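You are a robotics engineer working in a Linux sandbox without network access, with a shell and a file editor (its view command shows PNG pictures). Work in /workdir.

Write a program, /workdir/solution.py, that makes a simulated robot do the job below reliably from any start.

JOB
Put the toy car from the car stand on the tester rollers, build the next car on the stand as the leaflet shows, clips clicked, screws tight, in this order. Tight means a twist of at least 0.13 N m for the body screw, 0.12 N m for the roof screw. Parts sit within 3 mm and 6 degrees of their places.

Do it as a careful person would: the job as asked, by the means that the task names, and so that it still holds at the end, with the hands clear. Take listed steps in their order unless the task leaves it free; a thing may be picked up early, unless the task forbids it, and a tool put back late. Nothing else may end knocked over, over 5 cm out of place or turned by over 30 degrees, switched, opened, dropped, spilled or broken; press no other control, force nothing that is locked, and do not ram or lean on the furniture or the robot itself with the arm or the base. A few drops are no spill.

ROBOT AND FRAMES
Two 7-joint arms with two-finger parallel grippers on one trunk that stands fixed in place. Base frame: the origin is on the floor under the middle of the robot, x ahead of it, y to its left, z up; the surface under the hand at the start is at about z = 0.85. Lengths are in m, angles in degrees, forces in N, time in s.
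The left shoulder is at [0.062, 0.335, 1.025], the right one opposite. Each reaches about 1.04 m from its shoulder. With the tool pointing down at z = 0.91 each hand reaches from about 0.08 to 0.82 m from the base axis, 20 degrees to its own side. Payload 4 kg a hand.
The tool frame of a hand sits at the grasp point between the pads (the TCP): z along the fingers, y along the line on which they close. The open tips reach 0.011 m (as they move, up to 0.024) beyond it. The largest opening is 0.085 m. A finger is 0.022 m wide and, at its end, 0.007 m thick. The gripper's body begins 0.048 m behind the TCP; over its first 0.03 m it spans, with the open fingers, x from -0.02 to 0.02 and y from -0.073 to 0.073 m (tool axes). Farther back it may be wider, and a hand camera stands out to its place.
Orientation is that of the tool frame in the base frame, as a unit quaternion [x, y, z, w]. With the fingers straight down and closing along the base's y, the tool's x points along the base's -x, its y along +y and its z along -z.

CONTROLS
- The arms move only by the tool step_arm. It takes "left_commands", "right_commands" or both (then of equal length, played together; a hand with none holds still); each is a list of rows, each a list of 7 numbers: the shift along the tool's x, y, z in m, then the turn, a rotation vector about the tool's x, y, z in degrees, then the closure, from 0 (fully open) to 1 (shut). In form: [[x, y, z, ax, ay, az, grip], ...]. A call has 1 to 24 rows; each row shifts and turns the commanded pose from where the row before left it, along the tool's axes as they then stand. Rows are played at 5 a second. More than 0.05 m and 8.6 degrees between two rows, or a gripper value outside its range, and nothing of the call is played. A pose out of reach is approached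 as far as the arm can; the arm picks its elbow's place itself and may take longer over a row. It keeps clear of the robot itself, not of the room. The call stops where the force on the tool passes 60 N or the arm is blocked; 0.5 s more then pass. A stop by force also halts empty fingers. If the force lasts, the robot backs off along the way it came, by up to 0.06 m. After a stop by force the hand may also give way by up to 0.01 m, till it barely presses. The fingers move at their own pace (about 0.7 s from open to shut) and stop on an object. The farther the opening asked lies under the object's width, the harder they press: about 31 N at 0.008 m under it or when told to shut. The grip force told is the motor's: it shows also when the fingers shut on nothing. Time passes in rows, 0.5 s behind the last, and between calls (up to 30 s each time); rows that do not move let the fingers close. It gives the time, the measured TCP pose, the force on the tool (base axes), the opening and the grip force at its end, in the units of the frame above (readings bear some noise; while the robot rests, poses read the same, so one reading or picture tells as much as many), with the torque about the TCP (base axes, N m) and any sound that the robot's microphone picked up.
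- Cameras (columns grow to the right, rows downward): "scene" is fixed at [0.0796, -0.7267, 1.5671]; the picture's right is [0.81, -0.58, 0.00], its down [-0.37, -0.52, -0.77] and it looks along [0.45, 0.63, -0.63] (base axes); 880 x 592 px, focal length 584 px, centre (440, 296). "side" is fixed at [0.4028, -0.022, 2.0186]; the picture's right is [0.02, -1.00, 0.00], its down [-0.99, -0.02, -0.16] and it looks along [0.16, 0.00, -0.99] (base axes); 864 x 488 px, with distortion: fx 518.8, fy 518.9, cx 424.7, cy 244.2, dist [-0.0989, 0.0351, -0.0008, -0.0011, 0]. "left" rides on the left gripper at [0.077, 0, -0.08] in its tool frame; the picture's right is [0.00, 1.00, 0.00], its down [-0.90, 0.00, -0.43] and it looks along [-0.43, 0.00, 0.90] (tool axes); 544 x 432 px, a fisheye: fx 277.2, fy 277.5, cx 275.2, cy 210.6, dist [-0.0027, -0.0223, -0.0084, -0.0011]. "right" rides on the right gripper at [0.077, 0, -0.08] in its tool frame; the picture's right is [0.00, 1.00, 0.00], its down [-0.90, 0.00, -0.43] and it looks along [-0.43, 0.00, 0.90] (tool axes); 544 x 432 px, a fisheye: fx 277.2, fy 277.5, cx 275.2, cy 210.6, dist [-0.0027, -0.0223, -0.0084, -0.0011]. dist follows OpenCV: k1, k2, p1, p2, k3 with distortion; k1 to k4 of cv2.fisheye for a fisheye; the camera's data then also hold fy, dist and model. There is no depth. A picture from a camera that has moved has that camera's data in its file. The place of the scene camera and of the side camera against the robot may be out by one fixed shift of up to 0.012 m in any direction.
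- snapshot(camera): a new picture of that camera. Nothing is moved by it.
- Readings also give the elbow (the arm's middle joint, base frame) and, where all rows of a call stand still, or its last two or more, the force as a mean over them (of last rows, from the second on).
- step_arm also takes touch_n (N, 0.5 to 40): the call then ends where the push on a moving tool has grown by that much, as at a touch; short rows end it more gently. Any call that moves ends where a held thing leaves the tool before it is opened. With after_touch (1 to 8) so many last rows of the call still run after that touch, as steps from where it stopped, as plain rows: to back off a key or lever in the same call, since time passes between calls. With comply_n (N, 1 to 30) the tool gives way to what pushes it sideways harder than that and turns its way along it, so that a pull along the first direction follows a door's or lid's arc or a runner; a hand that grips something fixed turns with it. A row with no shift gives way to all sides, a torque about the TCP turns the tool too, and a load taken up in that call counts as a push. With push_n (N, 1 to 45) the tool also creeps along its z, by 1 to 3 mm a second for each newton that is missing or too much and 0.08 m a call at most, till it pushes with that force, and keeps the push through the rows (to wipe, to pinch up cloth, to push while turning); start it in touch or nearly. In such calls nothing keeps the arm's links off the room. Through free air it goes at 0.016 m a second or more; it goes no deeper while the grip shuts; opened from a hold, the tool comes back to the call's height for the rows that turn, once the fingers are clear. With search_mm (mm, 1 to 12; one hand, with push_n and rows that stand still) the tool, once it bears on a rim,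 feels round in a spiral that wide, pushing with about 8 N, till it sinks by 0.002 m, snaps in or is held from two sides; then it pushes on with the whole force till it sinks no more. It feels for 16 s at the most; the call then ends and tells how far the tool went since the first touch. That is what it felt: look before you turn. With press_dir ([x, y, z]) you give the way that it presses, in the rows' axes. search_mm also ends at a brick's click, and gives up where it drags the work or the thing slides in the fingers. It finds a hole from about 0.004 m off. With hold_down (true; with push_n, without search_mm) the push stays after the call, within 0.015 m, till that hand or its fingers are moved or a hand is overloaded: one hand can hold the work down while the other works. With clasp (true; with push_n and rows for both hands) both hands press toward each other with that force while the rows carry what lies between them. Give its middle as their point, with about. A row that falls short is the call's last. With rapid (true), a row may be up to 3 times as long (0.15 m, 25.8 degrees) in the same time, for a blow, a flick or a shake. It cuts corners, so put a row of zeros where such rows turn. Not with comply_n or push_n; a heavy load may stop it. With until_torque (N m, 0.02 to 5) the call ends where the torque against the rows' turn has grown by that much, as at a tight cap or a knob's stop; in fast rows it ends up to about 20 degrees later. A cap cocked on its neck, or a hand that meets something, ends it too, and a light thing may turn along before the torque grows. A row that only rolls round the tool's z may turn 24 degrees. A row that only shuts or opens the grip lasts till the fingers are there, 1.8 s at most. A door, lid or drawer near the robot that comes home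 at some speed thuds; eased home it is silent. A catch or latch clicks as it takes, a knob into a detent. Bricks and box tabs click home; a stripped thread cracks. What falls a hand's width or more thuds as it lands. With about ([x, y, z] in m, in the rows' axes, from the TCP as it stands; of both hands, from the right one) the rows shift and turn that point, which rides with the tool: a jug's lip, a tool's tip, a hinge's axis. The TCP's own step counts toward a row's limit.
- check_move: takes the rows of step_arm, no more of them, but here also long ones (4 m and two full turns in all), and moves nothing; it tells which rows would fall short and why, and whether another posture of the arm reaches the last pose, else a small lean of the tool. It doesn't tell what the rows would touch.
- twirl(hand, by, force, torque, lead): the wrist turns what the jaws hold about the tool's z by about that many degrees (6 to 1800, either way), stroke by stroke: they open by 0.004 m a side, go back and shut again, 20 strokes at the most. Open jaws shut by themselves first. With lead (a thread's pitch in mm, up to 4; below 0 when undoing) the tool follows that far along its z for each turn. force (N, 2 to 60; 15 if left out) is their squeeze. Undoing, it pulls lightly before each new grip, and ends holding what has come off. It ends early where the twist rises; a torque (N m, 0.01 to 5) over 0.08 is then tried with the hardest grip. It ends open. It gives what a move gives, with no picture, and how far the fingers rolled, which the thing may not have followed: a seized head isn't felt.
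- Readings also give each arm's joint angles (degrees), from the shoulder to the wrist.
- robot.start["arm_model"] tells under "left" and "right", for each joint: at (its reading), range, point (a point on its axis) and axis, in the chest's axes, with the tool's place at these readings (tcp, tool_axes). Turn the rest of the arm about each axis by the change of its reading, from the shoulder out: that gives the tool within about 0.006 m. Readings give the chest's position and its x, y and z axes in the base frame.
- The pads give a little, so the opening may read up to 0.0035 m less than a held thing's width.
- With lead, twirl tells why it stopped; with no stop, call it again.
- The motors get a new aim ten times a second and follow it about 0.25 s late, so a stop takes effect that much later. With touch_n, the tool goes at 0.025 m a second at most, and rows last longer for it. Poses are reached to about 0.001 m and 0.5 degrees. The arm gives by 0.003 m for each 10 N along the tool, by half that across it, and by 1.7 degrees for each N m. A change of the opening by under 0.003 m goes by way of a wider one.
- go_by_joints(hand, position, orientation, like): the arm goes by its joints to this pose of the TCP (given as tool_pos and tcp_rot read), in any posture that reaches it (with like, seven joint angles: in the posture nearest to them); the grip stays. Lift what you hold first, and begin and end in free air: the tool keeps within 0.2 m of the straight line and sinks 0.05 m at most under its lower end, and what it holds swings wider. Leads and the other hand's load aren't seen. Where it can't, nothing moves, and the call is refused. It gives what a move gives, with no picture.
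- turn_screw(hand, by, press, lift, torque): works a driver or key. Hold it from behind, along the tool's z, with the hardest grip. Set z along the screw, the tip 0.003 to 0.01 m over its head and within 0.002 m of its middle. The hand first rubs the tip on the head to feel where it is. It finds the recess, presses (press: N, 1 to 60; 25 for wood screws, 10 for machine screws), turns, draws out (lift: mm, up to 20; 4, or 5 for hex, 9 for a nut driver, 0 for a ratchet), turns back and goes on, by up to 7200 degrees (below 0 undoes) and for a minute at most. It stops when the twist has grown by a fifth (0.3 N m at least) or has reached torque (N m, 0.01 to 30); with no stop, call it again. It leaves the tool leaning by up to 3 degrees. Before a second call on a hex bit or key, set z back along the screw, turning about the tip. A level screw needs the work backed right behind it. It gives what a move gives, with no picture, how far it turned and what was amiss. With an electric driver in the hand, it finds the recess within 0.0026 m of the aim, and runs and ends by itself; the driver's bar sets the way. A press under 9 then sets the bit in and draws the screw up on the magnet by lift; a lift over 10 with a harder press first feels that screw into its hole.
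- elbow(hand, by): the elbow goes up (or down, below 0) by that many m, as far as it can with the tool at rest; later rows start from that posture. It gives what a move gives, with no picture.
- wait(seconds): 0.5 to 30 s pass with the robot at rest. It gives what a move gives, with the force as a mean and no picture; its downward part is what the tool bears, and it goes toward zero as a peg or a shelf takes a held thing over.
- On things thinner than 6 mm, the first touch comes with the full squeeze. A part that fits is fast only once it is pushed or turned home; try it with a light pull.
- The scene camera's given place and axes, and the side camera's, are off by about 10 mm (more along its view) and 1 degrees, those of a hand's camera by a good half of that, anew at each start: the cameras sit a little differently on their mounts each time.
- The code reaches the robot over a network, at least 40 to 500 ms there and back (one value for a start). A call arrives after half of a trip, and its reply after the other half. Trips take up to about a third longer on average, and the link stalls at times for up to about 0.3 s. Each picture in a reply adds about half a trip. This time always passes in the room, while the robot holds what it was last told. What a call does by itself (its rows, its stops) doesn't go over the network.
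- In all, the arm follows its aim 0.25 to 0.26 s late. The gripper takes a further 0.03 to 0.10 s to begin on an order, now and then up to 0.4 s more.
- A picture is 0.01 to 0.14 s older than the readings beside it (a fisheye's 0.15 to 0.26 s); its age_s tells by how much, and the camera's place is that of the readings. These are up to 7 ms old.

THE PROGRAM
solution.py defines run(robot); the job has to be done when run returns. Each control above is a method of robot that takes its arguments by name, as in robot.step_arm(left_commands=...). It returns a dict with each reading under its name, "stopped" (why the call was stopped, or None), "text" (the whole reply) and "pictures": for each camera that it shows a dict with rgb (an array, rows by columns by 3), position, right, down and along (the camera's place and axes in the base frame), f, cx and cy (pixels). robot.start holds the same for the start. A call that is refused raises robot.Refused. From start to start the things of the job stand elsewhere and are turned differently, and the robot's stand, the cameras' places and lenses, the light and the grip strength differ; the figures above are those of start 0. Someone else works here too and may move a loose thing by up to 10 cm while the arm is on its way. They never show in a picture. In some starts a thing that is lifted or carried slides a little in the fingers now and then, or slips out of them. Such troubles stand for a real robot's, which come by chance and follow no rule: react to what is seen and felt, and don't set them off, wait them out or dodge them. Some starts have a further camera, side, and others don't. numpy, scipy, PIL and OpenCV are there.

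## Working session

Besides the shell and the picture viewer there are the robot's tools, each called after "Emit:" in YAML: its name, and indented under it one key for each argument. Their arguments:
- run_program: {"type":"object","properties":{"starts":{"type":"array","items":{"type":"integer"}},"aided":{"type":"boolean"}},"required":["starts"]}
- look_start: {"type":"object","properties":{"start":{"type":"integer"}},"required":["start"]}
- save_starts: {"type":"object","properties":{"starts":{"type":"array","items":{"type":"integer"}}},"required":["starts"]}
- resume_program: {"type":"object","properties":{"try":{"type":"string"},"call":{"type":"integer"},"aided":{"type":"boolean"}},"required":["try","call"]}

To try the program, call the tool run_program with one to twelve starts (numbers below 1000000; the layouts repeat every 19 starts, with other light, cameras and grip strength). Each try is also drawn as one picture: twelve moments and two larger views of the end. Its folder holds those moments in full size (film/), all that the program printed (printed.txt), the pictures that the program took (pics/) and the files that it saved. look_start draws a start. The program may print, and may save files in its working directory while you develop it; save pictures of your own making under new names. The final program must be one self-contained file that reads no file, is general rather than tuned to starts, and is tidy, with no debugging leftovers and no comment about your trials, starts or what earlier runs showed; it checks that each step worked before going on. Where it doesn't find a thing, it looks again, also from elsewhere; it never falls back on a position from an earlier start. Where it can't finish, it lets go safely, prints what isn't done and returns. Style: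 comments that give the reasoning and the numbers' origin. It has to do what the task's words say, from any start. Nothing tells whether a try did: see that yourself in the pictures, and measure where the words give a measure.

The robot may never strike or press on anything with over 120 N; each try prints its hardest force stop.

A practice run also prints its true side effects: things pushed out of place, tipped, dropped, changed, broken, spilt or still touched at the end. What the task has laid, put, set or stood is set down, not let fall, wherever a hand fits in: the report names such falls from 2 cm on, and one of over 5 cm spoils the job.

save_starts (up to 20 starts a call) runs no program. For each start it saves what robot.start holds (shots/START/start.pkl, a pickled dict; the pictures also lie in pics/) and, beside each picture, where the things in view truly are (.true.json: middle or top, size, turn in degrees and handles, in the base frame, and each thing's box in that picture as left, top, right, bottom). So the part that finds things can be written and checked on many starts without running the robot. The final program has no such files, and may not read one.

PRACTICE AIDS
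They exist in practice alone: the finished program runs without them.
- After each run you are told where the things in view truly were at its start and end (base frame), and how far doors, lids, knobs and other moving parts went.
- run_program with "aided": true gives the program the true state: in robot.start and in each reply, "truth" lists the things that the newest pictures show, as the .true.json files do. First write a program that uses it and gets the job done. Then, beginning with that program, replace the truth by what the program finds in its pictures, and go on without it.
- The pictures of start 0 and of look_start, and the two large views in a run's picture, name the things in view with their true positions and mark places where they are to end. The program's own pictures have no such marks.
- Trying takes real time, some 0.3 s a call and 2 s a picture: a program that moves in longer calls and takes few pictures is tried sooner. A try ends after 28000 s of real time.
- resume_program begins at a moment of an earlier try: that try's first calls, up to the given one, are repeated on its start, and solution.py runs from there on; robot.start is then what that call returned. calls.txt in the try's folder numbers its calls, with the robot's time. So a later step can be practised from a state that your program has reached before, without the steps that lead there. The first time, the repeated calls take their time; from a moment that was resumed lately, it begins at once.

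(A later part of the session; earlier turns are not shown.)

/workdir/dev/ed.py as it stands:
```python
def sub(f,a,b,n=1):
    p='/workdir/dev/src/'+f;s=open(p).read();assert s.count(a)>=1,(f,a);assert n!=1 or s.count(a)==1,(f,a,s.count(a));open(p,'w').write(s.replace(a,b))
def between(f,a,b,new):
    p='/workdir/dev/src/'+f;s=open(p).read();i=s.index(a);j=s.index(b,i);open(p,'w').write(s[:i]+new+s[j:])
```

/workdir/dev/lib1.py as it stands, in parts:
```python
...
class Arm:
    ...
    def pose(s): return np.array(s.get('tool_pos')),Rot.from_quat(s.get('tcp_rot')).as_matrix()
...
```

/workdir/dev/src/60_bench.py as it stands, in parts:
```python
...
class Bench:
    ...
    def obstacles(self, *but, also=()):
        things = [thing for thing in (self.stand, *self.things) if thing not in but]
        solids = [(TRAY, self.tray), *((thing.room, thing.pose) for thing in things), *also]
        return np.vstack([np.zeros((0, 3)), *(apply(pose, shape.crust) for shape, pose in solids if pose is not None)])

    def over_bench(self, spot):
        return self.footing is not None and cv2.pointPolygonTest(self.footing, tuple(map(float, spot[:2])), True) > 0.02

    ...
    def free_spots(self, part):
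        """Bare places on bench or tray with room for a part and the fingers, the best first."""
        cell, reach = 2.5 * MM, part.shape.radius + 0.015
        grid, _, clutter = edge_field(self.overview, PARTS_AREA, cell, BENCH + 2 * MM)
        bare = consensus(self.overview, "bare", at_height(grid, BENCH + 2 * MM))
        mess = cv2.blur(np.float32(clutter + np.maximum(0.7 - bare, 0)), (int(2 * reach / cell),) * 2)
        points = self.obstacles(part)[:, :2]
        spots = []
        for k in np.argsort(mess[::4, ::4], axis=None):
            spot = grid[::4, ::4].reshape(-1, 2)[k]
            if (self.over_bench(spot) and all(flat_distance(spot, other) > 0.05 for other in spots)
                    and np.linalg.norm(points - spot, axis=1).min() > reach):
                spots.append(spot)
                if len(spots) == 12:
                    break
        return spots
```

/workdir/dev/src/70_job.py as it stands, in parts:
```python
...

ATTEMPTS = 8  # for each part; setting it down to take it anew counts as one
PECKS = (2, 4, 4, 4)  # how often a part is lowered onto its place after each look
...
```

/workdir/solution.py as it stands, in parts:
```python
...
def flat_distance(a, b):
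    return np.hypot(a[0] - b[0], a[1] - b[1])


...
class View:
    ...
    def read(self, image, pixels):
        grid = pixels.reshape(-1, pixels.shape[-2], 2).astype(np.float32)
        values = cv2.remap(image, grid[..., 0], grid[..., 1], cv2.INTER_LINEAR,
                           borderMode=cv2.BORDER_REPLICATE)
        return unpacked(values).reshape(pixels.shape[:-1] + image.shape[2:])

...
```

View /workdir/dev/a.png

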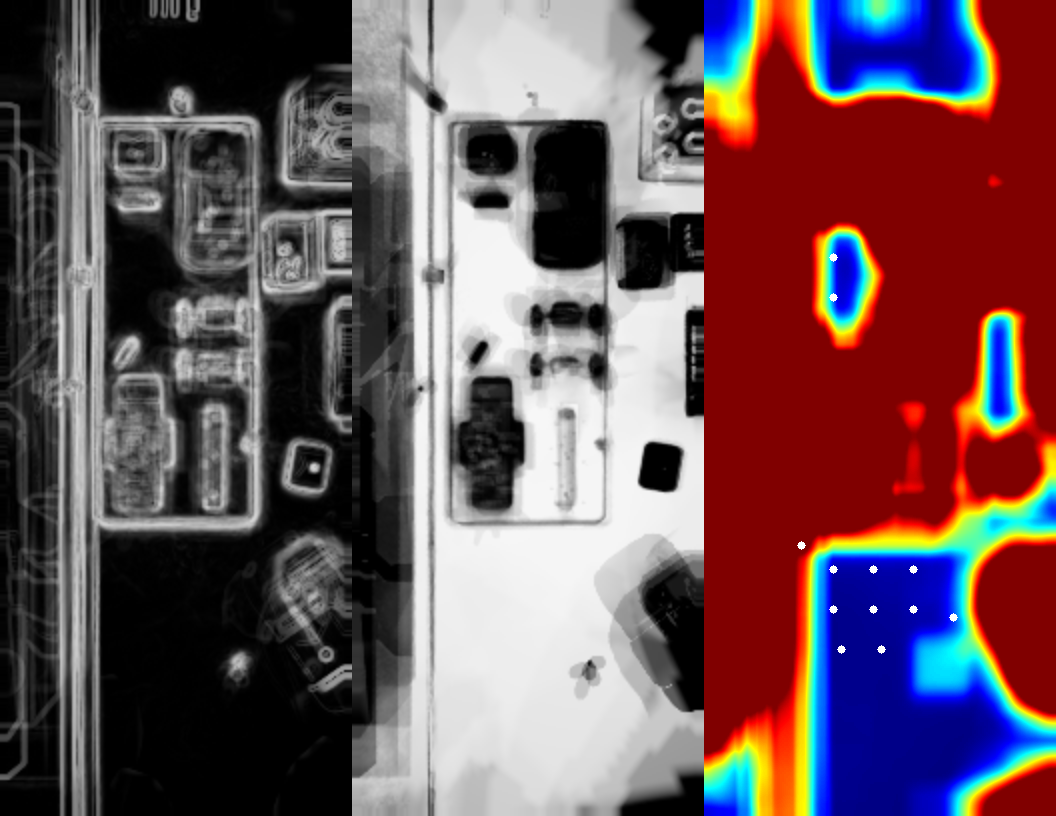

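```bash
cd /workdir; python3 - <<'E'
exec(open('dev/ed.py').read())
between('60_bench.py','        points = self.obstacles(part)[:, :2]','zzzz' if 0 else '        return spots','''        grid, mess, points = grid[::4, ::4].reshape(-1, 2), mess[::4, ::4].ravel(), self.obstacles(part)[:, :2]
        spots = []
        # Under 0.05 the mess is only noise, and then the shorter way counts.
        for spot in grid[np.argsort(np.maximum(mess, 0.05) + 0.1 * np.linalg.norm(grid - part.pose[:2, 3], axis=1))]:
            if (len(spots) < 12 and self.over_bench(spot) and all(flat_distance(spot, other) > 0.05 for other in spots)
                    and np.linalg.norm(points - spot, axis=1).min() > reach):
                spots.append(spot)
''')
sub('70_job.py','ATTEMPTS = 8 ','ATTEMPTS = 10 ')
E
tail -20 dev/src/60_bench.py; (timeout 560 python3 dev/mock.py 19 28 > /tmp/m1.txt 2>&1 &) ; timeout 560 python3 dev/mock.py 30 22:2 > /tmp/m2.txt 2>&1; cut -c1-1200 /tmp/m1.txt /tmp/m2.txt; cat dev/src/*.py dev/hook2.py dev/stress.py > solution.py; python3 -c "
import os;os.chdir('/tmp');exec(open('/workdir/solution.py').read())"; cp -r dev/src dev/src_021
```

```text
            if score > SURE:
                part.pose = pose
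                self.note_stand()
                return views, score
        raise Trouble("it was not found")

    def free_spots(self, part):
        """Bare places on bench or tray with room for a part and the fingers, the best first."""
        cell, reach = 2.5 * MM, part.shape.radius + 0.015
        grid, _, clutter = edge_field(self.overview, PARTS_AREA, cell, BENCH + 2 * MM)
        bare = consensus(self.overview, "bare", at_height(grid, BENCH + 2 * MM))
        mess = cv2.blur(np.float32(clutter + np.maximum(0.7 - bare, 0)), (int(2 * reach / cell),) * 2)
        grid, mess, points = grid[::4, ::4].reshape(-1, 2), mess[::4, ::4].ravel(), self.obstacles(part)[:, :2]
        spots = []
        # Under 0.05 the mess is only noise, and then the shorter way counts.
        for spot in grid[np.argsort(np.maximum(mess, 0.05) + 0.1 * np.linalg.norm(grid - part.pose[:2, 3], axis=1))]:
            if (len(spots) < 12 and self.over_bench(spot) and all(flat_distance(spot, other) > 0.05 for other in spots)
                    and np.linalg.norm(points - spot, axis=1).min() > reach):
                spots.append(spot)
        return spots
== 19 clock 1039 calls 317 cpu 31: horn:l g4 c8 0s | ballast ring:r g0 c1 relay->[ 406. -259.] t0 4s | left seat:r g3 c2 relay->[ 396. -259.] t0 0s | >all done
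== 28 clock 996 calls 300 cpu 31: motor axle:l g5 c16 0s | left seat:r g3 c1 relay->[ 396. -309.] t0 3s | left seat:l g4 c9 0s | dashboard:r g4 c4 0s | >all done
== 30 clock 964 calls 295 cpu 28: horn:l g4 c10 0s | ballast ring:l g1 c18 1s | right seat:r g3 c0 relay->[ 356. -159.] t0 2s | roof:l g4 c10 0s | >all done
== 22:2 clock 1654 calls 494 cpu 47: chassis:l g5 c10 0s | [trouble motor axle -> [577.1  -78.78] tilt 98] | >motor axle: it slipped out of the fingers | motor axle:l g15 c25 relay->[506. 331.] t98 2s | motor axle:l g10 c16 relay->[490. 150.] t0 0s | [trouble front axle -> [511.33  39.2 ] tilt 180] | >front axle: it slipped out of the fingers | front axle:r g7 c26 relay->[490. 141.] t90 0s | front axle:l g6 c22 relay->[490. 150.] t0 0s | [trouble roof screw -> [366.59 -37.94] tilt 0] | [trouble right seat -> [463.46 149.4 ] tilt 90] | >right seat: it slipped out of the fingers | right seat:l g26 c19 relay->[506. 231.] t0 1s | [trouble dashboard -> [404.76   7.  ] tilt 90] | [trouble dashboard -> [352.93  76.97] tilt 90] | dashboard:r g11 c17 relay->[396. 271.] t0 1s | [trouble rear body screw -> [500.01 225.14] tilt 180] | rear body screw:l g17 c11 relay->[496. 254.] t90 2s | rear body screw:l g7 c14 relay->[496. 251.] t0 1s | [trouble rear body screw -> [443.94 240.38] tilt 0] | >rear body screw: it is no longer where it was seen | >all done
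```

Emit:
run_program:
  starts: [58,59,60,61,62,63,64,65]
  aided: true

```text
start 58: the program ran to its end; ended at 1201 s after 460 calls; force stops 0; side effects: none; picture: runs/021_start58/film.png
truly, at the start (base frame, m): toy car middle [0.637, 0.292, 0.915], turned -35.0 degrees; tester rollers top [0.835, -0.015, 0.899], turned -90.0 degrees; chassis middle [0.399, 0.085, 0.878], turned 0.0 degrees; ballast weight middle [0.319, 0.184, 0.858], turned -151.0 degrees; body shell middle [0.491, -0.215, 0.88], turned 0.0 degrees; front axle middle [0.489, -0.01, 0.878], turned 0.0 degrees; motor axle middle [0.489, -0.075, 0.879], turned 0.0 degrees; dashboard middle [0.38, -0.107, 0.871], turned -151.0 degrees; horn unit middle [0.463, 0.208, 0.858], turned 4.0 degrees; bucket seat middle [0.321, -0.124, 0.867], turned -172.0 degrees; bucket seat middle [0.322, -0.267, 0.867], turned -118.0 degrees; roof panel middle [0.399, -0.273, 0.869], turned 0.0 degrees; body screw middle [0.328, -0.019, 0.864], turned 15.0 degrees; body screw middle [0.466, 0.261, 0.864], turned -140.0 degrees; roof screw middle [0.527, 0.099, 0.868], turned -51.0 degrees; direction switch middle [0.665, -0.165, 1.039], slid to -0.005 (shut -0.005, open 0.005)
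truly, at the end (base frame, m): toy car middle [0.835, -0.016, 0.934], turned -90.0 degrees; tester rollers top [0.835, -0.015, 0.899], turned -90.0 degrees; chassis middle [0.64, 0.293, 0.902], turned -35.0 degrees; ballast weight middle [0.623, 0.269, 0.9], turned 123.0 degrees; body shell middle [0.639, 0.294, 0.916], turned -35.0 degrees; front axle middle [0.612, 0.253, 0.902], turned 146.0 degrees; motor axle middle [0.666, 0.332, 0.903], turned -35.0 degrees; dashboard middle [0.634, 0.284, 0.91], turned -35.0 degrees; horn unit middle [0.64, 0.293, 0.901], turned 145.0 degrees; bucket seat middle [0.662, 0.301, 0.91], turned -35.0 degrees; bucket seat middle [0.639, 0.316, 0.91], turned -35.0 degrees; roof panel middle [0.649, 0.308, 0.941], turned -35.0 degrees; body screw middle [0.328, -0.019, 0.864], turned 15.0 degrees; body screw middle [0.623, 0.269, 0.929], turned 141.0 degrees; roof screw middle [0.527, 0.099, 0.868], turned -51.0 degrees; motor axle left wheel middle [0.699, 0.314, 0.897], turned to 0.4 degrees (shut 0.0, open 360.0)
truly, parts that move: direction switch slides from -5 (shut) to 5 (open) mm: -5 at the start, -5 to -5 on the way, -5 at the end; front right wheel turns from 0 (shut) to 360 (open) degrees: -0 at the start, -0 to -0 on the way, -0 at the end; front axle right wheel turns from 0 (shut) to 360 (open) degrees: 0 at the start, -0.4 to 0 on the way, -0.4 at the end; motor axle left wheel turns from 0 (shut) to 360 (open) degrees: 0 at the start, 0 to 0.4 on the way, 0.4 at the end; motor axle right wheel turns from 0 (shut) to 360 (open) degrees: 0 at the start, 0 to 0.4 on the way, 0.4 at the end; front axle left wheel turns from 0 (shut) to 360 (open) degrees: 0 at the start, -0.4 to 0 on the way, -0.4 at the end; top drawer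 slides from 0 (shut) to 380 (open) mm: 0 at the start, 0 to 0 on the way, 0 at the end
horn: it slipped out of the fingers
ballast ring: it slipped out of the fingers
front body screw: it slipped out of the fingers
bad []

start 59: the program ran to its end; ended at 1936 s after 802 calls; force stops 0; side effects: none; picture: runs/021_start59/film.png
truly, at the start (base frame, m): toy car middle [0.587, 0.242, 0.915], turned -35.0 degrees; tester rollers top [0.785, -0.065, 0.899], turned -90.0 degrees; chassis middle [0.349, 0.035, 0.878], turned 0.0 degrees; ballast weight middle [0.455, 0.231, 0.858], turned 146.0 degrees; body shell middle [0.441, -0.265, 0.88], turned 0.0 degrees; front axle middle [0.439, -0.06, 0.878], turned 0.0 degrees; motor axle middle [0.439, -0.125, 0.879], turned 0.0 degrees; dashboard middle [0.275, -0.335, 0.867], turned 10.0 degrees; horn unit middle [0.272, 0.056, 0.858], turned -7.0 degrees; bucket seat middle [0.375, -0.091, 0.871], turned 19.0 degrees; bucket seat middle [0.268, -0.102, 0.867], turned 40.0 degrees; roof panel middle [0.349, -0.323, 0.869], turned 0.0 degrees; body screw middle [0.432, -0.023, 0.868], turned 146.0 degrees; body screw middle [0.326, 0.259, 0.864], turned -10.0 degrees; roof screw middle [0.267, -0.166, 0.864], turned -69.0 degrees; bonnet screw middle [0.568, 0.215, 0.923], turned -35.0 degrees
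truly, at the end (base frame, m): toy car middle [0.785, -0.065, 0.934], turned -90.0 degrees; tester rollers top [0.785, -0.065, 0.899], turned -90.0 degrees; chassis middle [0.589, 0.243, 0.902], turned -35.0 degrees; ballast weight middle [0.559, 0.229, 0.901], turned -112.0 degrees; body shell middle [0.589, 0.243, 0.916], turned -35.0 degrees; front axle middle [0.561, 0.203, 0.902], turned 146.0 degrees; motor axle middle [0.396, 0.28, 0.861], turned 180.0 degrees; dashboard middle [0.583, 0.235, 0.91], turned -35.0 degrees; horn unit middle [0.589, 0.244, 0.901], turned -35.0 degrees; bucket seat middle [0.589, 0.267, 0.91], turned -35.0 degrees; bucket seat middle [0.611, 0.251, 0.91], turned -35.0 degrees; roof panel middle [0.53, 0.081, 0.86], turned 18.0 degrees; body screw middle [0.626, 0.297, 0.929], turned -139.0 degrees; body screw middle [0.572, 0.219, 0.929], turned 60.0 degrees; roof screw middle [0.267, -0.166, 0.864], turned -69.0 degrees; car roof middle [0.557, 0.064, 0.853], turned -79.0 degrees
truly, parts that move: front right wheel turns from 0 (shut) to 360 (open) degrees: -0 at the start, -0 to -0 on the way, -0 at the end; front axle right wheel turns from 0 (shut) to 360 (open) degrees: 0 at the start, -0.5 to 0 on the way, -0.1 at the end; front axle left wheel turns from 0 (shut) to 360 (open) degrees: 0 at the start, -1.9 to 45.5 on the way, 35.2 at the end; direction switch slides from -5 (shut) to 5 (open) mm: -5 at the start, -5 to -5 on the way, -5 at the end; motor axle right wheel turns from 0 (shut) to 360 (open) degrees: 0 at the start, -139 to 0 on the way, -124 at the end; motor axle left wheel turns from 0 (shut) to 360 (open) degrees: 0 at the start, -179.8 to 0.2 on the way, -176.6 at the end; start button slides from 0 (shut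) to 3 (open) mm: -0 at the start, -0 to -0 on the way, -0 at the end; top drawer slides from 0 (shut) to 380 (open) mm: 0 at the start, 0 to 0 on the way, 0 at the end
old car: it slipped out of the fingers
old car: it slipped out of the fingers
chassis: it slipped out of the fingers
motor axle: it slipped out of the fingers
motor axle: the fingers did not close on it
motor axle: no hand can get at it
motor axle: no hand can get at it
motor axle: no hand can get at it
front axle: it slipped out of the fingers
ballast ring: it slipped out of the fingers
ballast ring: it was not found
ballast ring: no more surveys
ballast ring: no more surveys
ballast ring: no more surveys
ballast ring: no more surveys
dashboard: it slipped out of the fingers
body: it slipped out of the fingers
roof: it slipped out of the fingers
roof: no hand can get at it
roof: no hand can get at it
roof: no hand can get at it
roof: no hand can get at it
roof: no hand can get at it
bad ['motor axle', 'ballast ring', 'roof']

start 60: the program ran to its end; ended at 1209 s after 541 calls; force stops 0; side effects: none; picture: runs/021_start60/film.png
truly, at the start (base frame, m): toy car middle [0.637, 0.292, 0.915], turned -35.0 degrees; tester rollers top [0.835, -0.015, 0.899], turned -90.0 degrees; chassis middle [0.42, 0.136, 0.878], turned -167.0 degrees; ballast weight middle [0.326, -0.255, 0.858], turned -83.0 degrees; body shell middle [0.491, -0.215, 0.88], turned 0.0 degrees; front axle middle [0.489, -0.01, 0.878], turned 0.0 degrees; motor axle middle [0.489, -0.075, 0.879], turned 0.0 degrees; dashboard middle [0.423, -0.085, 0.871], turned -47.0 degrees; horn unit middle [0.398, -0.133, 0.862], turned -157.0 degrees; bucket seat middle [0.332, 0.148, 0.867], turned 151.0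 degrees; bucket seat middle [0.415, -0.001, 0.871], turned 134.0 degrees; roof panel middle [0.399, -0.273, 0.869], turned 0.0 degrees; body screw middle [0.355, -0.122, 0.868], turned -105.0 degrees; body screw middle [0.456, 0.257, 0.864], turned 3.0 degrees; roof screw middle [0.406, -0.04, 0.868], turned -87.0 degrees; bonnet screw middle [0.618, 0.265, 0.923], turned -35.0 degrees
truly, at the end (base frame, m): toy car middle [0.835, -0.017, 0.934], turned -90.0 degrees; tester rollers top [0.835, -0.015, 0.899], turned -90.0 degrees; chassis middle [0.638, 0.293, 0.902], turned -38.0 degrees; ballast weight middle [0.62, 0.271, 0.9], turned -6.0 degrees; body shell middle [0.638, 0.293, 0.916], turned -38.0 degrees; front axle middle [0.608, 0.255, 0.902], turned 142.0 degrees; motor axle middle [0.667, 0.33, 0.903], turned -38.0 degrees; dashboard middle [0.631, 0.285, 0.91], turned -39.0 degrees; horn unit middle [0.638, 0.294, 0.901], turned -38.0 degrees; bucket seat middle [0.639, 0.317, 0.91], turned -38.0 degrees; bucket seat middle [0.66, 0.3, 0.91], turned -39.0 degrees; roof panel middle [0.497, -0.049, 0.868], turned -16.0 degrees; body screw middle [0.355, -0.122, 0.868], turned -105.0 degrees; body screw middle [0.62, 0.27, 0.929], turned 62.0 degrees; roof screw middle [0.406, -0.04, 0.868], turned -87.0 degrees; kit tray middle [0.445, -0.065, 0.861], turned -90.0 degrees
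truly, parts that move: front right wheel turns from 0 (shut) to 360 (open) degrees: -0 at the start, -0 to -0 on the way, -0 at the end; front axle right wheel turns from 0 (shut) to 360 (open) degrees: 0 at the start, -2 to 0 on the way, -2 at the end; motor axle left wheel turns from 0 (shut) to 360 (open) degrees: 0 at the start, -32.1 to 0.2 on the way, -32 at the end; motor axle right wheel turns from 0 (shut) to 360 (open) degrees: 0 at the start, -7.3 to 1.7 on the way, -7.3 at the end; front axle left wheel turns from 0 (shut) to 360 (open) degrees: 0 at the start, -51.5 to 0 on the way, -51.5 at the end; direction switch slides from -5 (shut) to 5 (open) mm: -5 at the start, -5 to -5 on the way, -5 at the end; top drawer slides from 0 (shut) to 380 (open) mm: 0 at the start, 0 to 0 on the way, 0 at the end
old car: it slipped out of the fingers
motor axle: it slipped out of the fingers
horn: it slipped out of the fingers
ballast ring: it slipped out of the fingers
dashboard: it slipped out of the fingers
front body screw: it slipped out of the fingers
roof: it slipped out of the fingers
roof: no hand can get at it
roof: no hand can get at it
roof: no hand can get at it
roof: no hand can get at it
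roof: no hand can get at it
bad ['roof']

start 61: the program ran to its end; ended at 1450 s after 530 calls; force stops 0; side effects: none; picture: runs/021_start61/film.png
truly, at the start (base frame, m): toy car middle [0.587, 0.242, 0.915], turned -35.0 degrees; tester rollers top [0.785, -0.065, 0.899], turned -90.0 degrees; chassis middle [0.349, 0.035, 0.878], turned 0.0 degrees; ballast weight middle [0.333, -0.243, 0.862], turned -2.0 degrees; body shell middle [0.441, -0.265, 0.88], turned 0.0 degrees; front axle middle [0.439, -0.06, 0.878], turned 0.0 degrees; motor axle middle [0.439, -0.125, 0.879], turned 0.0 degrees; dashboard middle [0.268, -0.214, 0.867], turned 122.0 degrees; horn unit middle [0.473, -0.012, 0.862], turned 172.0 degrees; bucket seat middle [0.347, -0.39, 0.867], turned -67.0 degrees; bucket seat middle [0.266, -0.28, 0.867], turned -87.0 degrees; roof panel middle [0.349, -0.323, 0.869], turned 0.0 degrees; body screw middle [0.496, -0.058, 0.864], turned 170.0 degrees; body screw middle [0.45, 0.188, 0.864], turned -62.0 degrees; roof screw middle [0.435, -0.091, 0.868], turned 8.0 degrees; direction switch middle [0.615, -0.215, 1.039], slid to -0.005 (shut -0.005, open 0.005)
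truly, at the end (base frame, m): toy car middle [0.785, -0.065, 0.934], turned -90.0 degrees; tester rollers top [0.785, -0.065, 0.899], turned -90.0 degrees; chassis middle [0.589, 0.242, 0.902], turned -35.0 degrees; ballast weight middle [0.572, 0.218, 0.9], turned -114.0 degrees; body shell middle [0.589, 0.242, 0.916], turned -35.0 degrees; front axle middle [0.561, 0.202, 0.902], turned 145.0 degrees; motor axle middle [0.615, 0.281, 0.903], turned -34.0 degrees; dashboard middle [0.583, 0.234, 0.91], turned -35.0 degrees; horn unit middle [0.589, 0.243, 0.901], turned 146.0 degrees; bucket seat middle [0.588, 0.266, 0.91], turned -34.0 degrees; bucket seat middle [0.611, 0.25, 0.91], turned -34.0 degrees; roof panel middle [0.599, 0.257, 0.941], turned -35.0 degrees; body screw middle [0.572, 0.218, 0.929], turned -177.0 degrees; body screw middle [0.45, 0.188, 0.864], turned -62.0 degrees; roof screw middle [0.435, -0.091, 0.868], turned 8.0 degrees; motor axle left wheel middle [0.648, 0.264, 0.897], turned to 0.4 degrees (shut 0.0, open 360.0)
truly, parts that move: direction switch slides from -5 (shut) to 5 (open) mm: -5 at the start, -5 to -5 on the way, -5 at the end; front right wheel turns from 0 (shut) to 360 (open) degrees: -0 at the start, -0 to -0 on the way, -0 at the end; front axle right wheel turns from 0 (shut) to 360 (open) degrees: 0 at the start, -0.8 to 0 on the way, -0.8 at the end; front axle left wheel turns from 0 (shut) to 360 (open) degrees: 0 at the start, -0.5 to 0 on the way, -0.4 at the end; motor axle right wheel turns from 0 (shut) to 360 (open) degrees: 0 at the start, 0 to 0.4 on the way, 0.4 at the end; motor axle left wheel turns from 0 (shut) to 360 (open) degrees: 0 at the start, 0 to 0.4 on the way, 0.4 at the end; start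 button slides from 0 (shut) to 3 (open) mm: -0 at the start, -0 to -0 on the way, -0 at the end; top drawer slides from 0 (shut) to 380 (open) mm: 0 at the start, 0 to 0 on the way, 0 at the end
old car: it slipped out of the fingers
chassis: it slipped out of the fingers
chassis: it slipped out of the fingers
front axle: it slipped out of the fingers
left seat: it slipped out of the fingers
front body screw: it slipped out of the fingers
bad []

start 62: the program ran to its end; ended at 2871 s after 1282 calls; force stops 0; side effects: car tipped; car was dropped, not set down; picture: runs/021_start62/film.png
truly, at the start (base frame, m): toy car middle [0.587, 0.242, 0.915], turned -35.0 degrees; tester rollers top [0.785, -0.065, 0.899], turned -90.0 degrees; chassis middle [0.349, 0.035, 0.878], turned 0.0 degrees; ballast weight middle [0.479, 0.002, 0.862], turned -174.0 degrees; body shell middle [0.441, -0.265, 0.88], turned 0.0 degrees; front axle middle [0.439, -0.06, 0.878], turned 0.0 degrees; motor axle middle [0.439, -0.125, 0.879], turned 0.0 degrees; dashboard middle [0.353, -0.241, 0.871], turned 109.0 degrees; horn unit middle [0.426, 0.276, 0.858], turned -125.0 degrees; bucket seat middle [0.328, -0.076, 0.871], turned 88.0 degrees; bucket seat middle [0.263, -0.285, 0.867], turned 154.0 degrees; roof panel middle [0.349, -0.323, 0.869], turned 0.0 degrees; body screw middle [0.447, 0.182, 0.864], turned 97.0 degrees; body screw middle [0.276, -0.024, 0.864], turned 113.0 degrees; roof screw middle [0.263, -0.097, 0.864], turned -106.0 degrees; direction switch middle [0.615, -0.215, 1.039], slid to -0.005 (shut -0.005, open 0.005)
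truly, at the end (base frame, m): 
truly, parts that move: direction switch slides from -5 (shut) to 5 (open) mm: -5 at the start, -5 to -5 on the way, -5 at the end; front right wheel turns from 0 (shut) to 360 (open) degrees: -0 at the start, -0 to -0 on the way, -0 at the end; front axle right wheel turns from 0 (shut) to 360 (open) degrees: 0 at the start, 0 to 0.9 on the way, 0.9 at the end; front axle left wheel turns from 0 (shut) to 360 (open) degrees: 0 at the start, -17.2 to 0 on the way, -16.9 at the end; motor axle right wheel turns from 0 (shut) to 360 (open) degrees: 0 at the start, -22.9 to 20.1 on the way, -22.9 at the end; motor axle left wheel turns from 0 (shut) to 360 (open) degrees: 0 at the start, -70.4 to 0 on the way, -63.9 at the end; start button slides from 0 (shut) to 3 (open) mm: -0 at the start, -0 to -0 on the way, -0 at the end; rear left wheel turns from 0 (shut) to 360 (open) degrees: -163.3 at the start, -163.3 to -163.3 on the way, -163.3 at the end
old car: it slipped out of the fingers
old car: it was not found
old car: no more surveys
old car: no more surveys
old car: no more surveys
motor axle: it slipped out of the fingers
motor axle: it slipped out of the fingers
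horn: it slipped out of the fingers
horn: it did not go in
horn: it did not go in
horn: it did not go in
ballast ring: it slipped out of the fingers
ballast ring: a finger came down on something
ballast ring: a pose is out of reach
ballast ring: a pose is out of reach
dashboard: it slipped out of the fingers
dashboard: it did not go in
dashboard: it did not go in
dashboard: it did not go in
dashboard: it did not go in
dashboard: it did not go in
bad ['old car', 'horn', 'ballast ring', 'dashboard']

start 63: the program ran to its end; ended at 2043 s after 815 calls; force stops 0; side effects: none; picture: runs/021_start63/film.png
truly, at the start (base frame, m): toy car middle [0.687, 0.292, 0.915], turned -35.0 degrees; tester rollers top [0.885, -0.015, 0.899], turned -90.0 degrees; chassis middle [0.449, 0.085, 0.878], turned 0.0 degrees; ballast weight middle [0.378, 0.043, 0.858], turned 155.0 degrees; body shell middle [0.541, -0.215, 0.88], turned 0.0 degrees; front axle middle [0.539, -0.01, 0.878], turned 0.0 degrees; motor axle middle [0.539, -0.075, 0.879], turned 0.0 degrees; dashboard middle [0.435, -0.074, 0.871], turned -97.0 degrees; horn unit middle [0.367, 0.141, 0.858], turned -56.0 degrees; bucket seat middle [0.42, -0.168, 0.871], turned -66.0 degrees; bucket seat middle [0.382, -0.085, 0.867], turned -134.0 degrees; roof panel middle [0.449, -0.273, 0.869], turned 0.0 degrees; body screw middle [0.596, 0.103, 0.864], turned 112.0 degrees; body screw middle [0.561, 0.352, 0.864], turned 65.0 degrees; roof screw middle [0.37, 0.082, 0.864], turned 18.0 degrees; motor axle right wheel middle [0.502, -0.071, 0.873], turned to 0.0 degrees (shut 0.0, open 360.0)
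truly, at the end (base frame, m): toy car middle [0.824, 0.015, 0.937], turned -73.0 degrees; tester rollers top [0.885, -0.015, 0.899], turned -90.0 degrees; chassis middle [0.688, 0.294, 0.902], turned -34.0 degrees; ballast weight middle [0.542, 0.174, 0.869], turned 139.0 degrees; body shell middle [0.688, 0.293, 0.916], turned -35.0 degrees; front axle middle [0.66, 0.253, 0.902], turned 145.0 degrees; motor axle middle [0.555, -0.047, 0.869], turned -5.0 degrees; dashboard middle [0.682, 0.285, 0.91], turned -35.0 degrees; horn unit middle [0.688, 0.294, 0.901], turned -35.0 degrees; bucket seat middle [0.71, 0.302, 0.91], turned -34.0 degrees; bucket seat middle [0.688, 0.317, 0.91], turned -34.0 degrees; roof panel middle [0.698, 0.307, 0.941], turned -35.0 degrees; body screw middle [0.537, 0.304, 0.857], turned 1.0 degrees; body screw middle [0.561, 0.352, 0.864], turned 65.0 degrees; roof screw middle [0.37, 0.082, 0.864], turned 18.0 degrees; front axle left wheel middle [0.63, 0.274, 0.897], turned to -0.3 degrees (shut 0.0, open 360.0)
truly, parts that move: motor axle right wheel turns from 0 (shut) to 360 (open) degrees: 0 at the start, -132.3 to 0 on the way, -132.3 at the end; front right wheel turns from 0 (shut) to 360 (open) degrees: -0 at the start, -0 to 198.8 on the way, 198.8 at the end; front axle right wheel turns from 0 (shut) to 360 (open) degrees: 0 at the start, -49.7 to 0 on the way, -49.7 at the end; direction switch slides from -5 (shut) to 5 (open) mm: -5 at the start, -5 to -5 on the way, -5 at the end; motor axle left wheel turns from 0 (shut) to 360 (open) degrees: -0 at the start, -108.9 to 0.2 on the way, -108.6 at the end; front axle left wheel turns from 0 (shut) to 360 (open) degrees: -0 at the start, -0.5 to -0 on the way, -0.3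 at the end
old car: it slipped out of the fingers
old car: it was not found
old car: no more surveys
old car: no more surveys
old car: no more surveys
chassis: it slipped out of the fingers
motor axle: it slipped out of the fingers
motor axle: a finger came down on something
motor axle: no hand can get at it
motor axle: no hand can get at it
motor axle: no hand can get at it
motor axle: no hand can get at it
front axle: it slipped out of the fingers
horn: it slipped out of the fingers
ballast ring: it slipped out of the fingers
ballast ring: the fingers did not close on it
ballast ring: the move was stopped: stopped in row 1 (left hand): the held thing left the tool; the commanded pose is now the measured one
ballast ring: the fingers did not close on it
ballast ring: no more surveys
ballast ring: no more surveys
front body screw: it slipped out of the fingers
front body screw: there was nothing to set it on
front body screw: there was nothing to set it on
front body screw: there was nothing to set it on
front body screw: there was nothing to set it on
roof: it slipped out of the fingers
bad ['old car', 'motor axle', 'ballast ring', 'front body screw']

start 64: the program ran to its end; ended at 1103 s after 433 calls; force stops 0; side effects: none; picture: runs/021_start64/film.png
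truly, at the start (base frame, m): toy car middle [0.587, 0.142, 0.915], turned -35.0 degrees; tester rollers top [0.785, -0.165, 0.899], turned -90.0 degrees; chassis middle [0.319, 0.048, 0.875], turned 145.0 degrees; ballast weight middle [0.472, 0.181, 0.858], turned -53.0 degrees; body shell middle [0.441, -0.365, 0.88], turned 0.0 degrees; front axle middle [0.439, -0.16, 0.878], turned 0.0 degrees; motor axle middle [0.439, -0.225, 0.879], turned 0.0 degrees; dashboard middle [0.273, -0.311, 0.867], turned 129.0 degrees; horn unit middle [0.27, -0.25, 0.858], turned 178.0 degrees; bucket seat middle [0.402, -0.091, 0.871], turned 122.0 degrees; bucket seat middle [0.262, -0.133, 0.867], turned 1.0 degrees; roof panel middle [0.349, -0.423, 0.869], turned 0.0 degrees; body screw middle [0.27, -0.174, 0.864], turned -36.0 degrees; body screw middle [0.361, -0.084, 0.868], turned 57.0 degrees; roof screw middle [0.348, -0.147, 0.868], turned 12.0 degrees; front right wheel middle [0.529, 0.123, 0.897], turned to -0.0 degrees (shut 0.0, open 360.0)
truly, at the end (base frame, m): toy car middle [0.785, -0.166, 0.934], turned -90.0 degrees; tester rollers top [0.785, -0.165, 0.899], turned -90.0 degrees; chassis middle [0.589, 0.138, 0.903], turned -35.0 degrees; ballast weight middle [0.572, 0.114, 0.902], turned -146.0 degrees; body shell middle [0.588, 0.138, 0.917], turned -36.0 degrees; front axle middle [0.561, 0.098, 0.903], turned -35.0 degrees; motor axle middle [0.616, 0.176, 0.904], turned -35.0 degrees; dashboard middle [0.583, 0.129, 0.912], turned -35.0 degrees; bucket seat middle [0.589, 0.161, 0.911], turned -35.0 degrees; bucket seat middle [0.611, 0.146, 0.912], turned -35.0 degrees; roof panel middle [0.598, 0.153, 0.943], turned -37.0 degrees;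 body screw middle [0.571, 0.114, 0.931], turned 79.0 degrees; body screw middle [0.361, -0.084, 0.868], turned 57.0 degrees; roof screw middle [0.601, 0.159, 0.948], turned 54.0 degrees; motor axle left wheel middle [0.649, 0.158, 0.9], turned to -2.0 degrees (shut 0.0, open 360.0); motor axle right wheel middle [0.589, 0.201, 0.897], turned to -0.8 degrees (shut 0.0, open 360.0)
truly, parts that move: front right wheel turns from 0 (shut) to 360 (open) degrees: -0 at the start, -0 to -0 on the way, -0 at the end; rear right wheel turns from 0 (shut) to 360 (open) degrees: -0 at the start, -0 to -0 on the way, -0 at the end; front axle left wheel turns from 0 (shut) to 360 (open) degrees: 0 at the start, 0 to 1 on the way, 1 at the end; front axle right wheel turns from 0 (shut) to 360 (open) degrees: 0 at the start, 0 to 1.1 on the way, 1.1 at the end; direction switch slides from -5 (shut) to 5 (open) mm: -5 at the start, -5 to -5 on the way, -5 at the end; motor axle right wheel turns from 0 (shut) to 360 (open) degrees: 0 at the start, -1.2 to 0 on the way, -0.8 at the end; front left wheel turns from 0 (shut) to 360 (open) degrees: -0 at the start, -0 to -0 on the way, -0 at the end; motor axle left wheel turns from 0 (shut) to 360 (open) degrees: -0 at the start, -3.2 to -0 on the way, -2 at the end
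chassis: it slipped out of the fingers
motor axle: it slipped out of the fingers
body: it slipped out of the fingers
bad []

start 65: the program ran to its end; ended at 2313 s after 916 calls; force stops 0; side effects: none; picture: runs/021_start65/film.png
truly, at the start (base frame, m): toy car middle [0.687, 0.292, 0.915], turned -35.0 degrees; tester rollers top [0.885, -0.015, 0.899], turned -90.0 degrees; chassis middle [0.449, 0.085, 0.878], turned 0.0 degrees; ballast weight middle [0.542, 0.359, 0.858], turned -44.0 degrees; body shell middle [0.541, -0.215, 0.88], turned 0.0 degrees; front axle middle [0.539, -0.01, 0.878], turned 0.0 degrees; motor axle middle [0.539, -0.075, 0.879], turned 0.0 degrees; dashboard middle [0.372, -0.155, 0.867], turned 47.0 degrees; horn unit middle [0.476, -0.099, 0.862], turned 77.0 degrees; bucket seat middle [0.474, -0.037, 0.871], turned 1.0 degrees; bucket seat middle [0.379, -0.259, 0.867], turned 173.0 degrees; roof panel middle [0.449, -0.273, 0.869], turned 0.0 degrees; body screw middle [0.363, 0.049, 0.864], turned -106.0 degrees; body screw middle [0.54, 0.183, 0.865], turned 110.0 degrees; roof screw middle [0.598, -0.038, 0.864], turned 62.0 degrees; motor axle right wheel middle [0.502, -0.071, 0.873], turned to 0.0 degrees (shut 0.0, open 360.0)
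truly, at the end (base frame, m): toy car middle [0.77, 0.235, 0.885], turned -61.0 degrees; tester rollers top [0.885, -0.015, 0.899], turned -90.0 degrees; chassis middle [0.688, 0.293, 0.902], turned -32.0 degrees; ballast weight middle [0.672, 0.269, 0.9], turned 27.0 degrees; body shell middle [0.688, 0.293, 0.916], turned -33.0 degrees; front axle middle [0.539, -0.01, 0.878], turned 0.0 degrees; motor axle middle [0.54, 0.154, 0.883], turned 171.0 degrees; dashboard middle [0.682, 0.284, 0.91], turned -33.0 degrees; horn unit middle [0.688, 0.294, 0.901], turned 147.0 degrees; bucket seat middle [0.687, 0.316, 0.91], turned -33.0 degrees; bucket seat middle [0.709, 0.302, 0.91], turned -33.0 degrees; roof panel middle [0.449, -0.273, 0.869], turned 0.0 degrees; body screw middle [0.672, 0.268, 0.929], turned 142.0 degrees; body screw middle [0.54, 0.182, 0.865], turned 115.0 degrees; roof screw middle [0.598, -0.038, 0.864], turned 62.0 degrees; bonnet screw middle [0.741, 0.219, 0.893], turned -61.0 degrees
truly, parts that move: motor axle right wheel turns from 0 (shut) to 360 (open) degrees: 0 at the start, 0 to 103.6 on the way, 103.3 at the end; front right wheel turns from 0 (shut) to 360 (open) degrees: -0 at the start, -158.3 to -0 on the way, -158.3 at the end; front axle right wheel turns from 0 (shut) to 360 (open) degrees: 0 at the start, 0 to 0 on the way, 0 at the end; direction switch slides from -5 (shut) to 5 (open) mm: -5 at the start, -5 to -5 on the way, -5 at the end; motor axle left wheel turns from 0 (shut) to 360 (open) degrees: -0 at the start, -18 to -0 on the way, -16.2 at the end; front axle left wheel turns from 0 (shut) to 360 (open) degrees: 0 at the start, 0 to 0 on the way, 0 at the end
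old car: it slipped out of the fingers
old car: the move was stopped: stopped in row 8 (right hand): the arm was blocked; the commanded pose is now the measured one
old car: the move was stopped: stopped in row 8 (right hand): the arm was blocked; the commanded pose is now the measured one
old car: the move was stopped: stopped in row 8 (right hand): the arm was blocked; the commanded pose is now the measured one
old car: the move was stopped: stopped in row 8 (right hand): the arm was blocked; the commanded pose is now the measured one
motor axle: it slipped out of the fingers
motor axle: it did not go in
motor axle: it did not go in
motor axle: it did not go in
motor axle: it did not go in
front axle: no hand can get at it
front axle: no hand can get at it
front axle: no hand can get at it
front axle: no hand can get at it
front axle: no hand can get at it
front axle: no hand can get at it
front body screw: it slipped out of the fingers
front body screw: there was nothing to set it on
bad ['old car', 'motor axle', 'front axle']
```

```bash
cd /workdir
for s in 58 59 60 61 62 63 64 65; do echo "--- $s"; grep -E "DROP|END" runs/021_start$s/log.txt | cut -c1-150; done
```

```text
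--- 58
  DROP horn share 0.85 low 73 at [629.4 289.7 923.4] y139.3
  DROP ballast ring share 0.00 low 19 at [318.5 183.6 868.7] y65.0 t0.4
  DROP front body screw share 0.81 low 90 at [617.3 270.4 940.2] y143.9 t0.3
END [] 1199.9 s real 1646 rss 348
--- 59
  DROP old car share 0.38 low 45 at [659.9 116.9 913.6] y-56.9 t5.0
  DROP chassis share 0.00 low 23 at [350.   33.7 873.7] y-0.1 t1.1
  DROP motor axle share 0.10 low 50 at [451.2 -94.3 913.1] y-3.3 t0.4
  DROP front axle share 0.00 low 26 at [442.5 -64.8 889.4] y12.7
  DROP ballast ring share 0.81 low 80 at [566.  220.4 930. ] y-29.6
  DROP dashboard share 0.00 low 22 at [ 275.2 -335.5  871.8] y10.8
  DROP body share 0.00 low 20 at [ 442.4 -265.5  870.2] y0.0
  DROP roof share 0.77 low 90 at [557.9 158.3 940.4] y-28.9 t1.2
END ['motor axle', 'ballast ring', 'roof'] 1936.2 s real 2652 rss 397
--- 60
  DROP old car share 0.00 low 53 at [637.2 291.5 914.2] y-35.3
  DROP motor axle share 0.22 low 42 at [530.3  23.9 904.7] y-9.6 t0.4
  DROP horn share 0.69 low 59 at [584.9 203.9 909.2] y116.5 t0.3
  DROP ballast ring share 0.44 low 29 at [363.6  41.9 878.7] y32.1 t0.3
  DROP dashboard share 0.89 low 71 at [628.6 284.9 921.1] y-38.3
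  DROP front body screw share 0.00 low 19 at [455.5 256.9 869.1] y75.7
  DROP roof share 0.37 low 44 at [497.6 -48.  894.5] y-15.2 t2.3
END ['roof'] 1209.5 s real 1703 rss 349
--- 61
  DROP old car share 0.72 low 75 at [748.2 -16.5 939.6] y-81.0 t2.4
  DROP chassis share 0.00 low 23 at [349.3  34.4 873.9] y0.2 t0.8
  DROP front axle share 0.00 low 36 at [438.7 -61.  898.6] y-1.3
  DROP left seat share 0.60 low 27 at [494.9  77.3 877.7] y-51.4 t2.1
  DROP front body screw share 0.43 low 37 at [532.1  75.  886.7] y35.6 t4.1
END [] 1448.8 s real 1944 rss 385
--- 62
  DROP old car share 0.64 low 74 at [721.8  20.3 941.3] y-73.9 t4.2
  DROP motor axle share 0.20 low 52 at [469.4 -53.9 915.2] y-6.7 t0.3
  DROP horn share 0.00 low 19 at [426.  275.7 869.1] y55.3 t0.3
  DROP ballast ring share 0.13 low 28 at [490.4  26.3 877.7] y58.0
  DROP dashboard share 0.79 low 76 at [534.6 186.9 925.8] y-59.5
END ['old car', 'horn', 'ballast ring', 'dashboard'] 2870.6 s real 4082 rss 365
--- 63
  DROP old car share 0.77 low 74 at [861.7  15.8 938.6] y-84.4 t2.1
  DROP chassis share 0.00 low 24 at [449.8  84.  873.8] y-0.1
  DROP motor axle share 0.12 low 48 at [550.1 -47.2 910.7] y-3.4 t0.3
  DROP front axle share 0.27 low 36 at [542.6  80.5 898.9] y41.9 t0.5
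  DROP horn share 0.86 low 70 at [685.8 291.8 919.8] y144.0
  DROP ballast ring share 0.51 low 34 at [543.2 168.8 884.3] y21.3
  DROP front body screw share 0.87 low 91 at [670.7 266.6 940.9] y-17.8 t0.5
  DROP roof share 0.44 low 33 at [457.4  49.3 884. ] y-16.9 t2.2
END ['old car', 'motor axle', 'ballast ring', 'front body screw'] 2042.3 s real 2783 rss 366
--- 64
  DROP chassis share 0.00 low 18 at [318.7  46.1 878.3] y145.0 t7.5
  DROP motor axle share 0.00 low 25 at [ 439.6 -225.5  887.8] y-0.1
  DROP body share 0.11 low 34 at [ 435.4 -306.2  884.9] y-3.8 t0.7
END [] 1102.4 s real 1520 rss 362
--- 65
  DROP old car share 0.20 low 52 at [726.9 221.  918.6] y-47.0 t3.9
  DROP motor axle share 0.73 low 92 at [664.3 279.2 955.6] y-30.2
  DROP front body screw share 0.17 low 26 at [395.2 100.1 876.1] y62.6
END ['old car', 'motor axle', 'front axle'] 2312.2 s real 3188 rss 360
```

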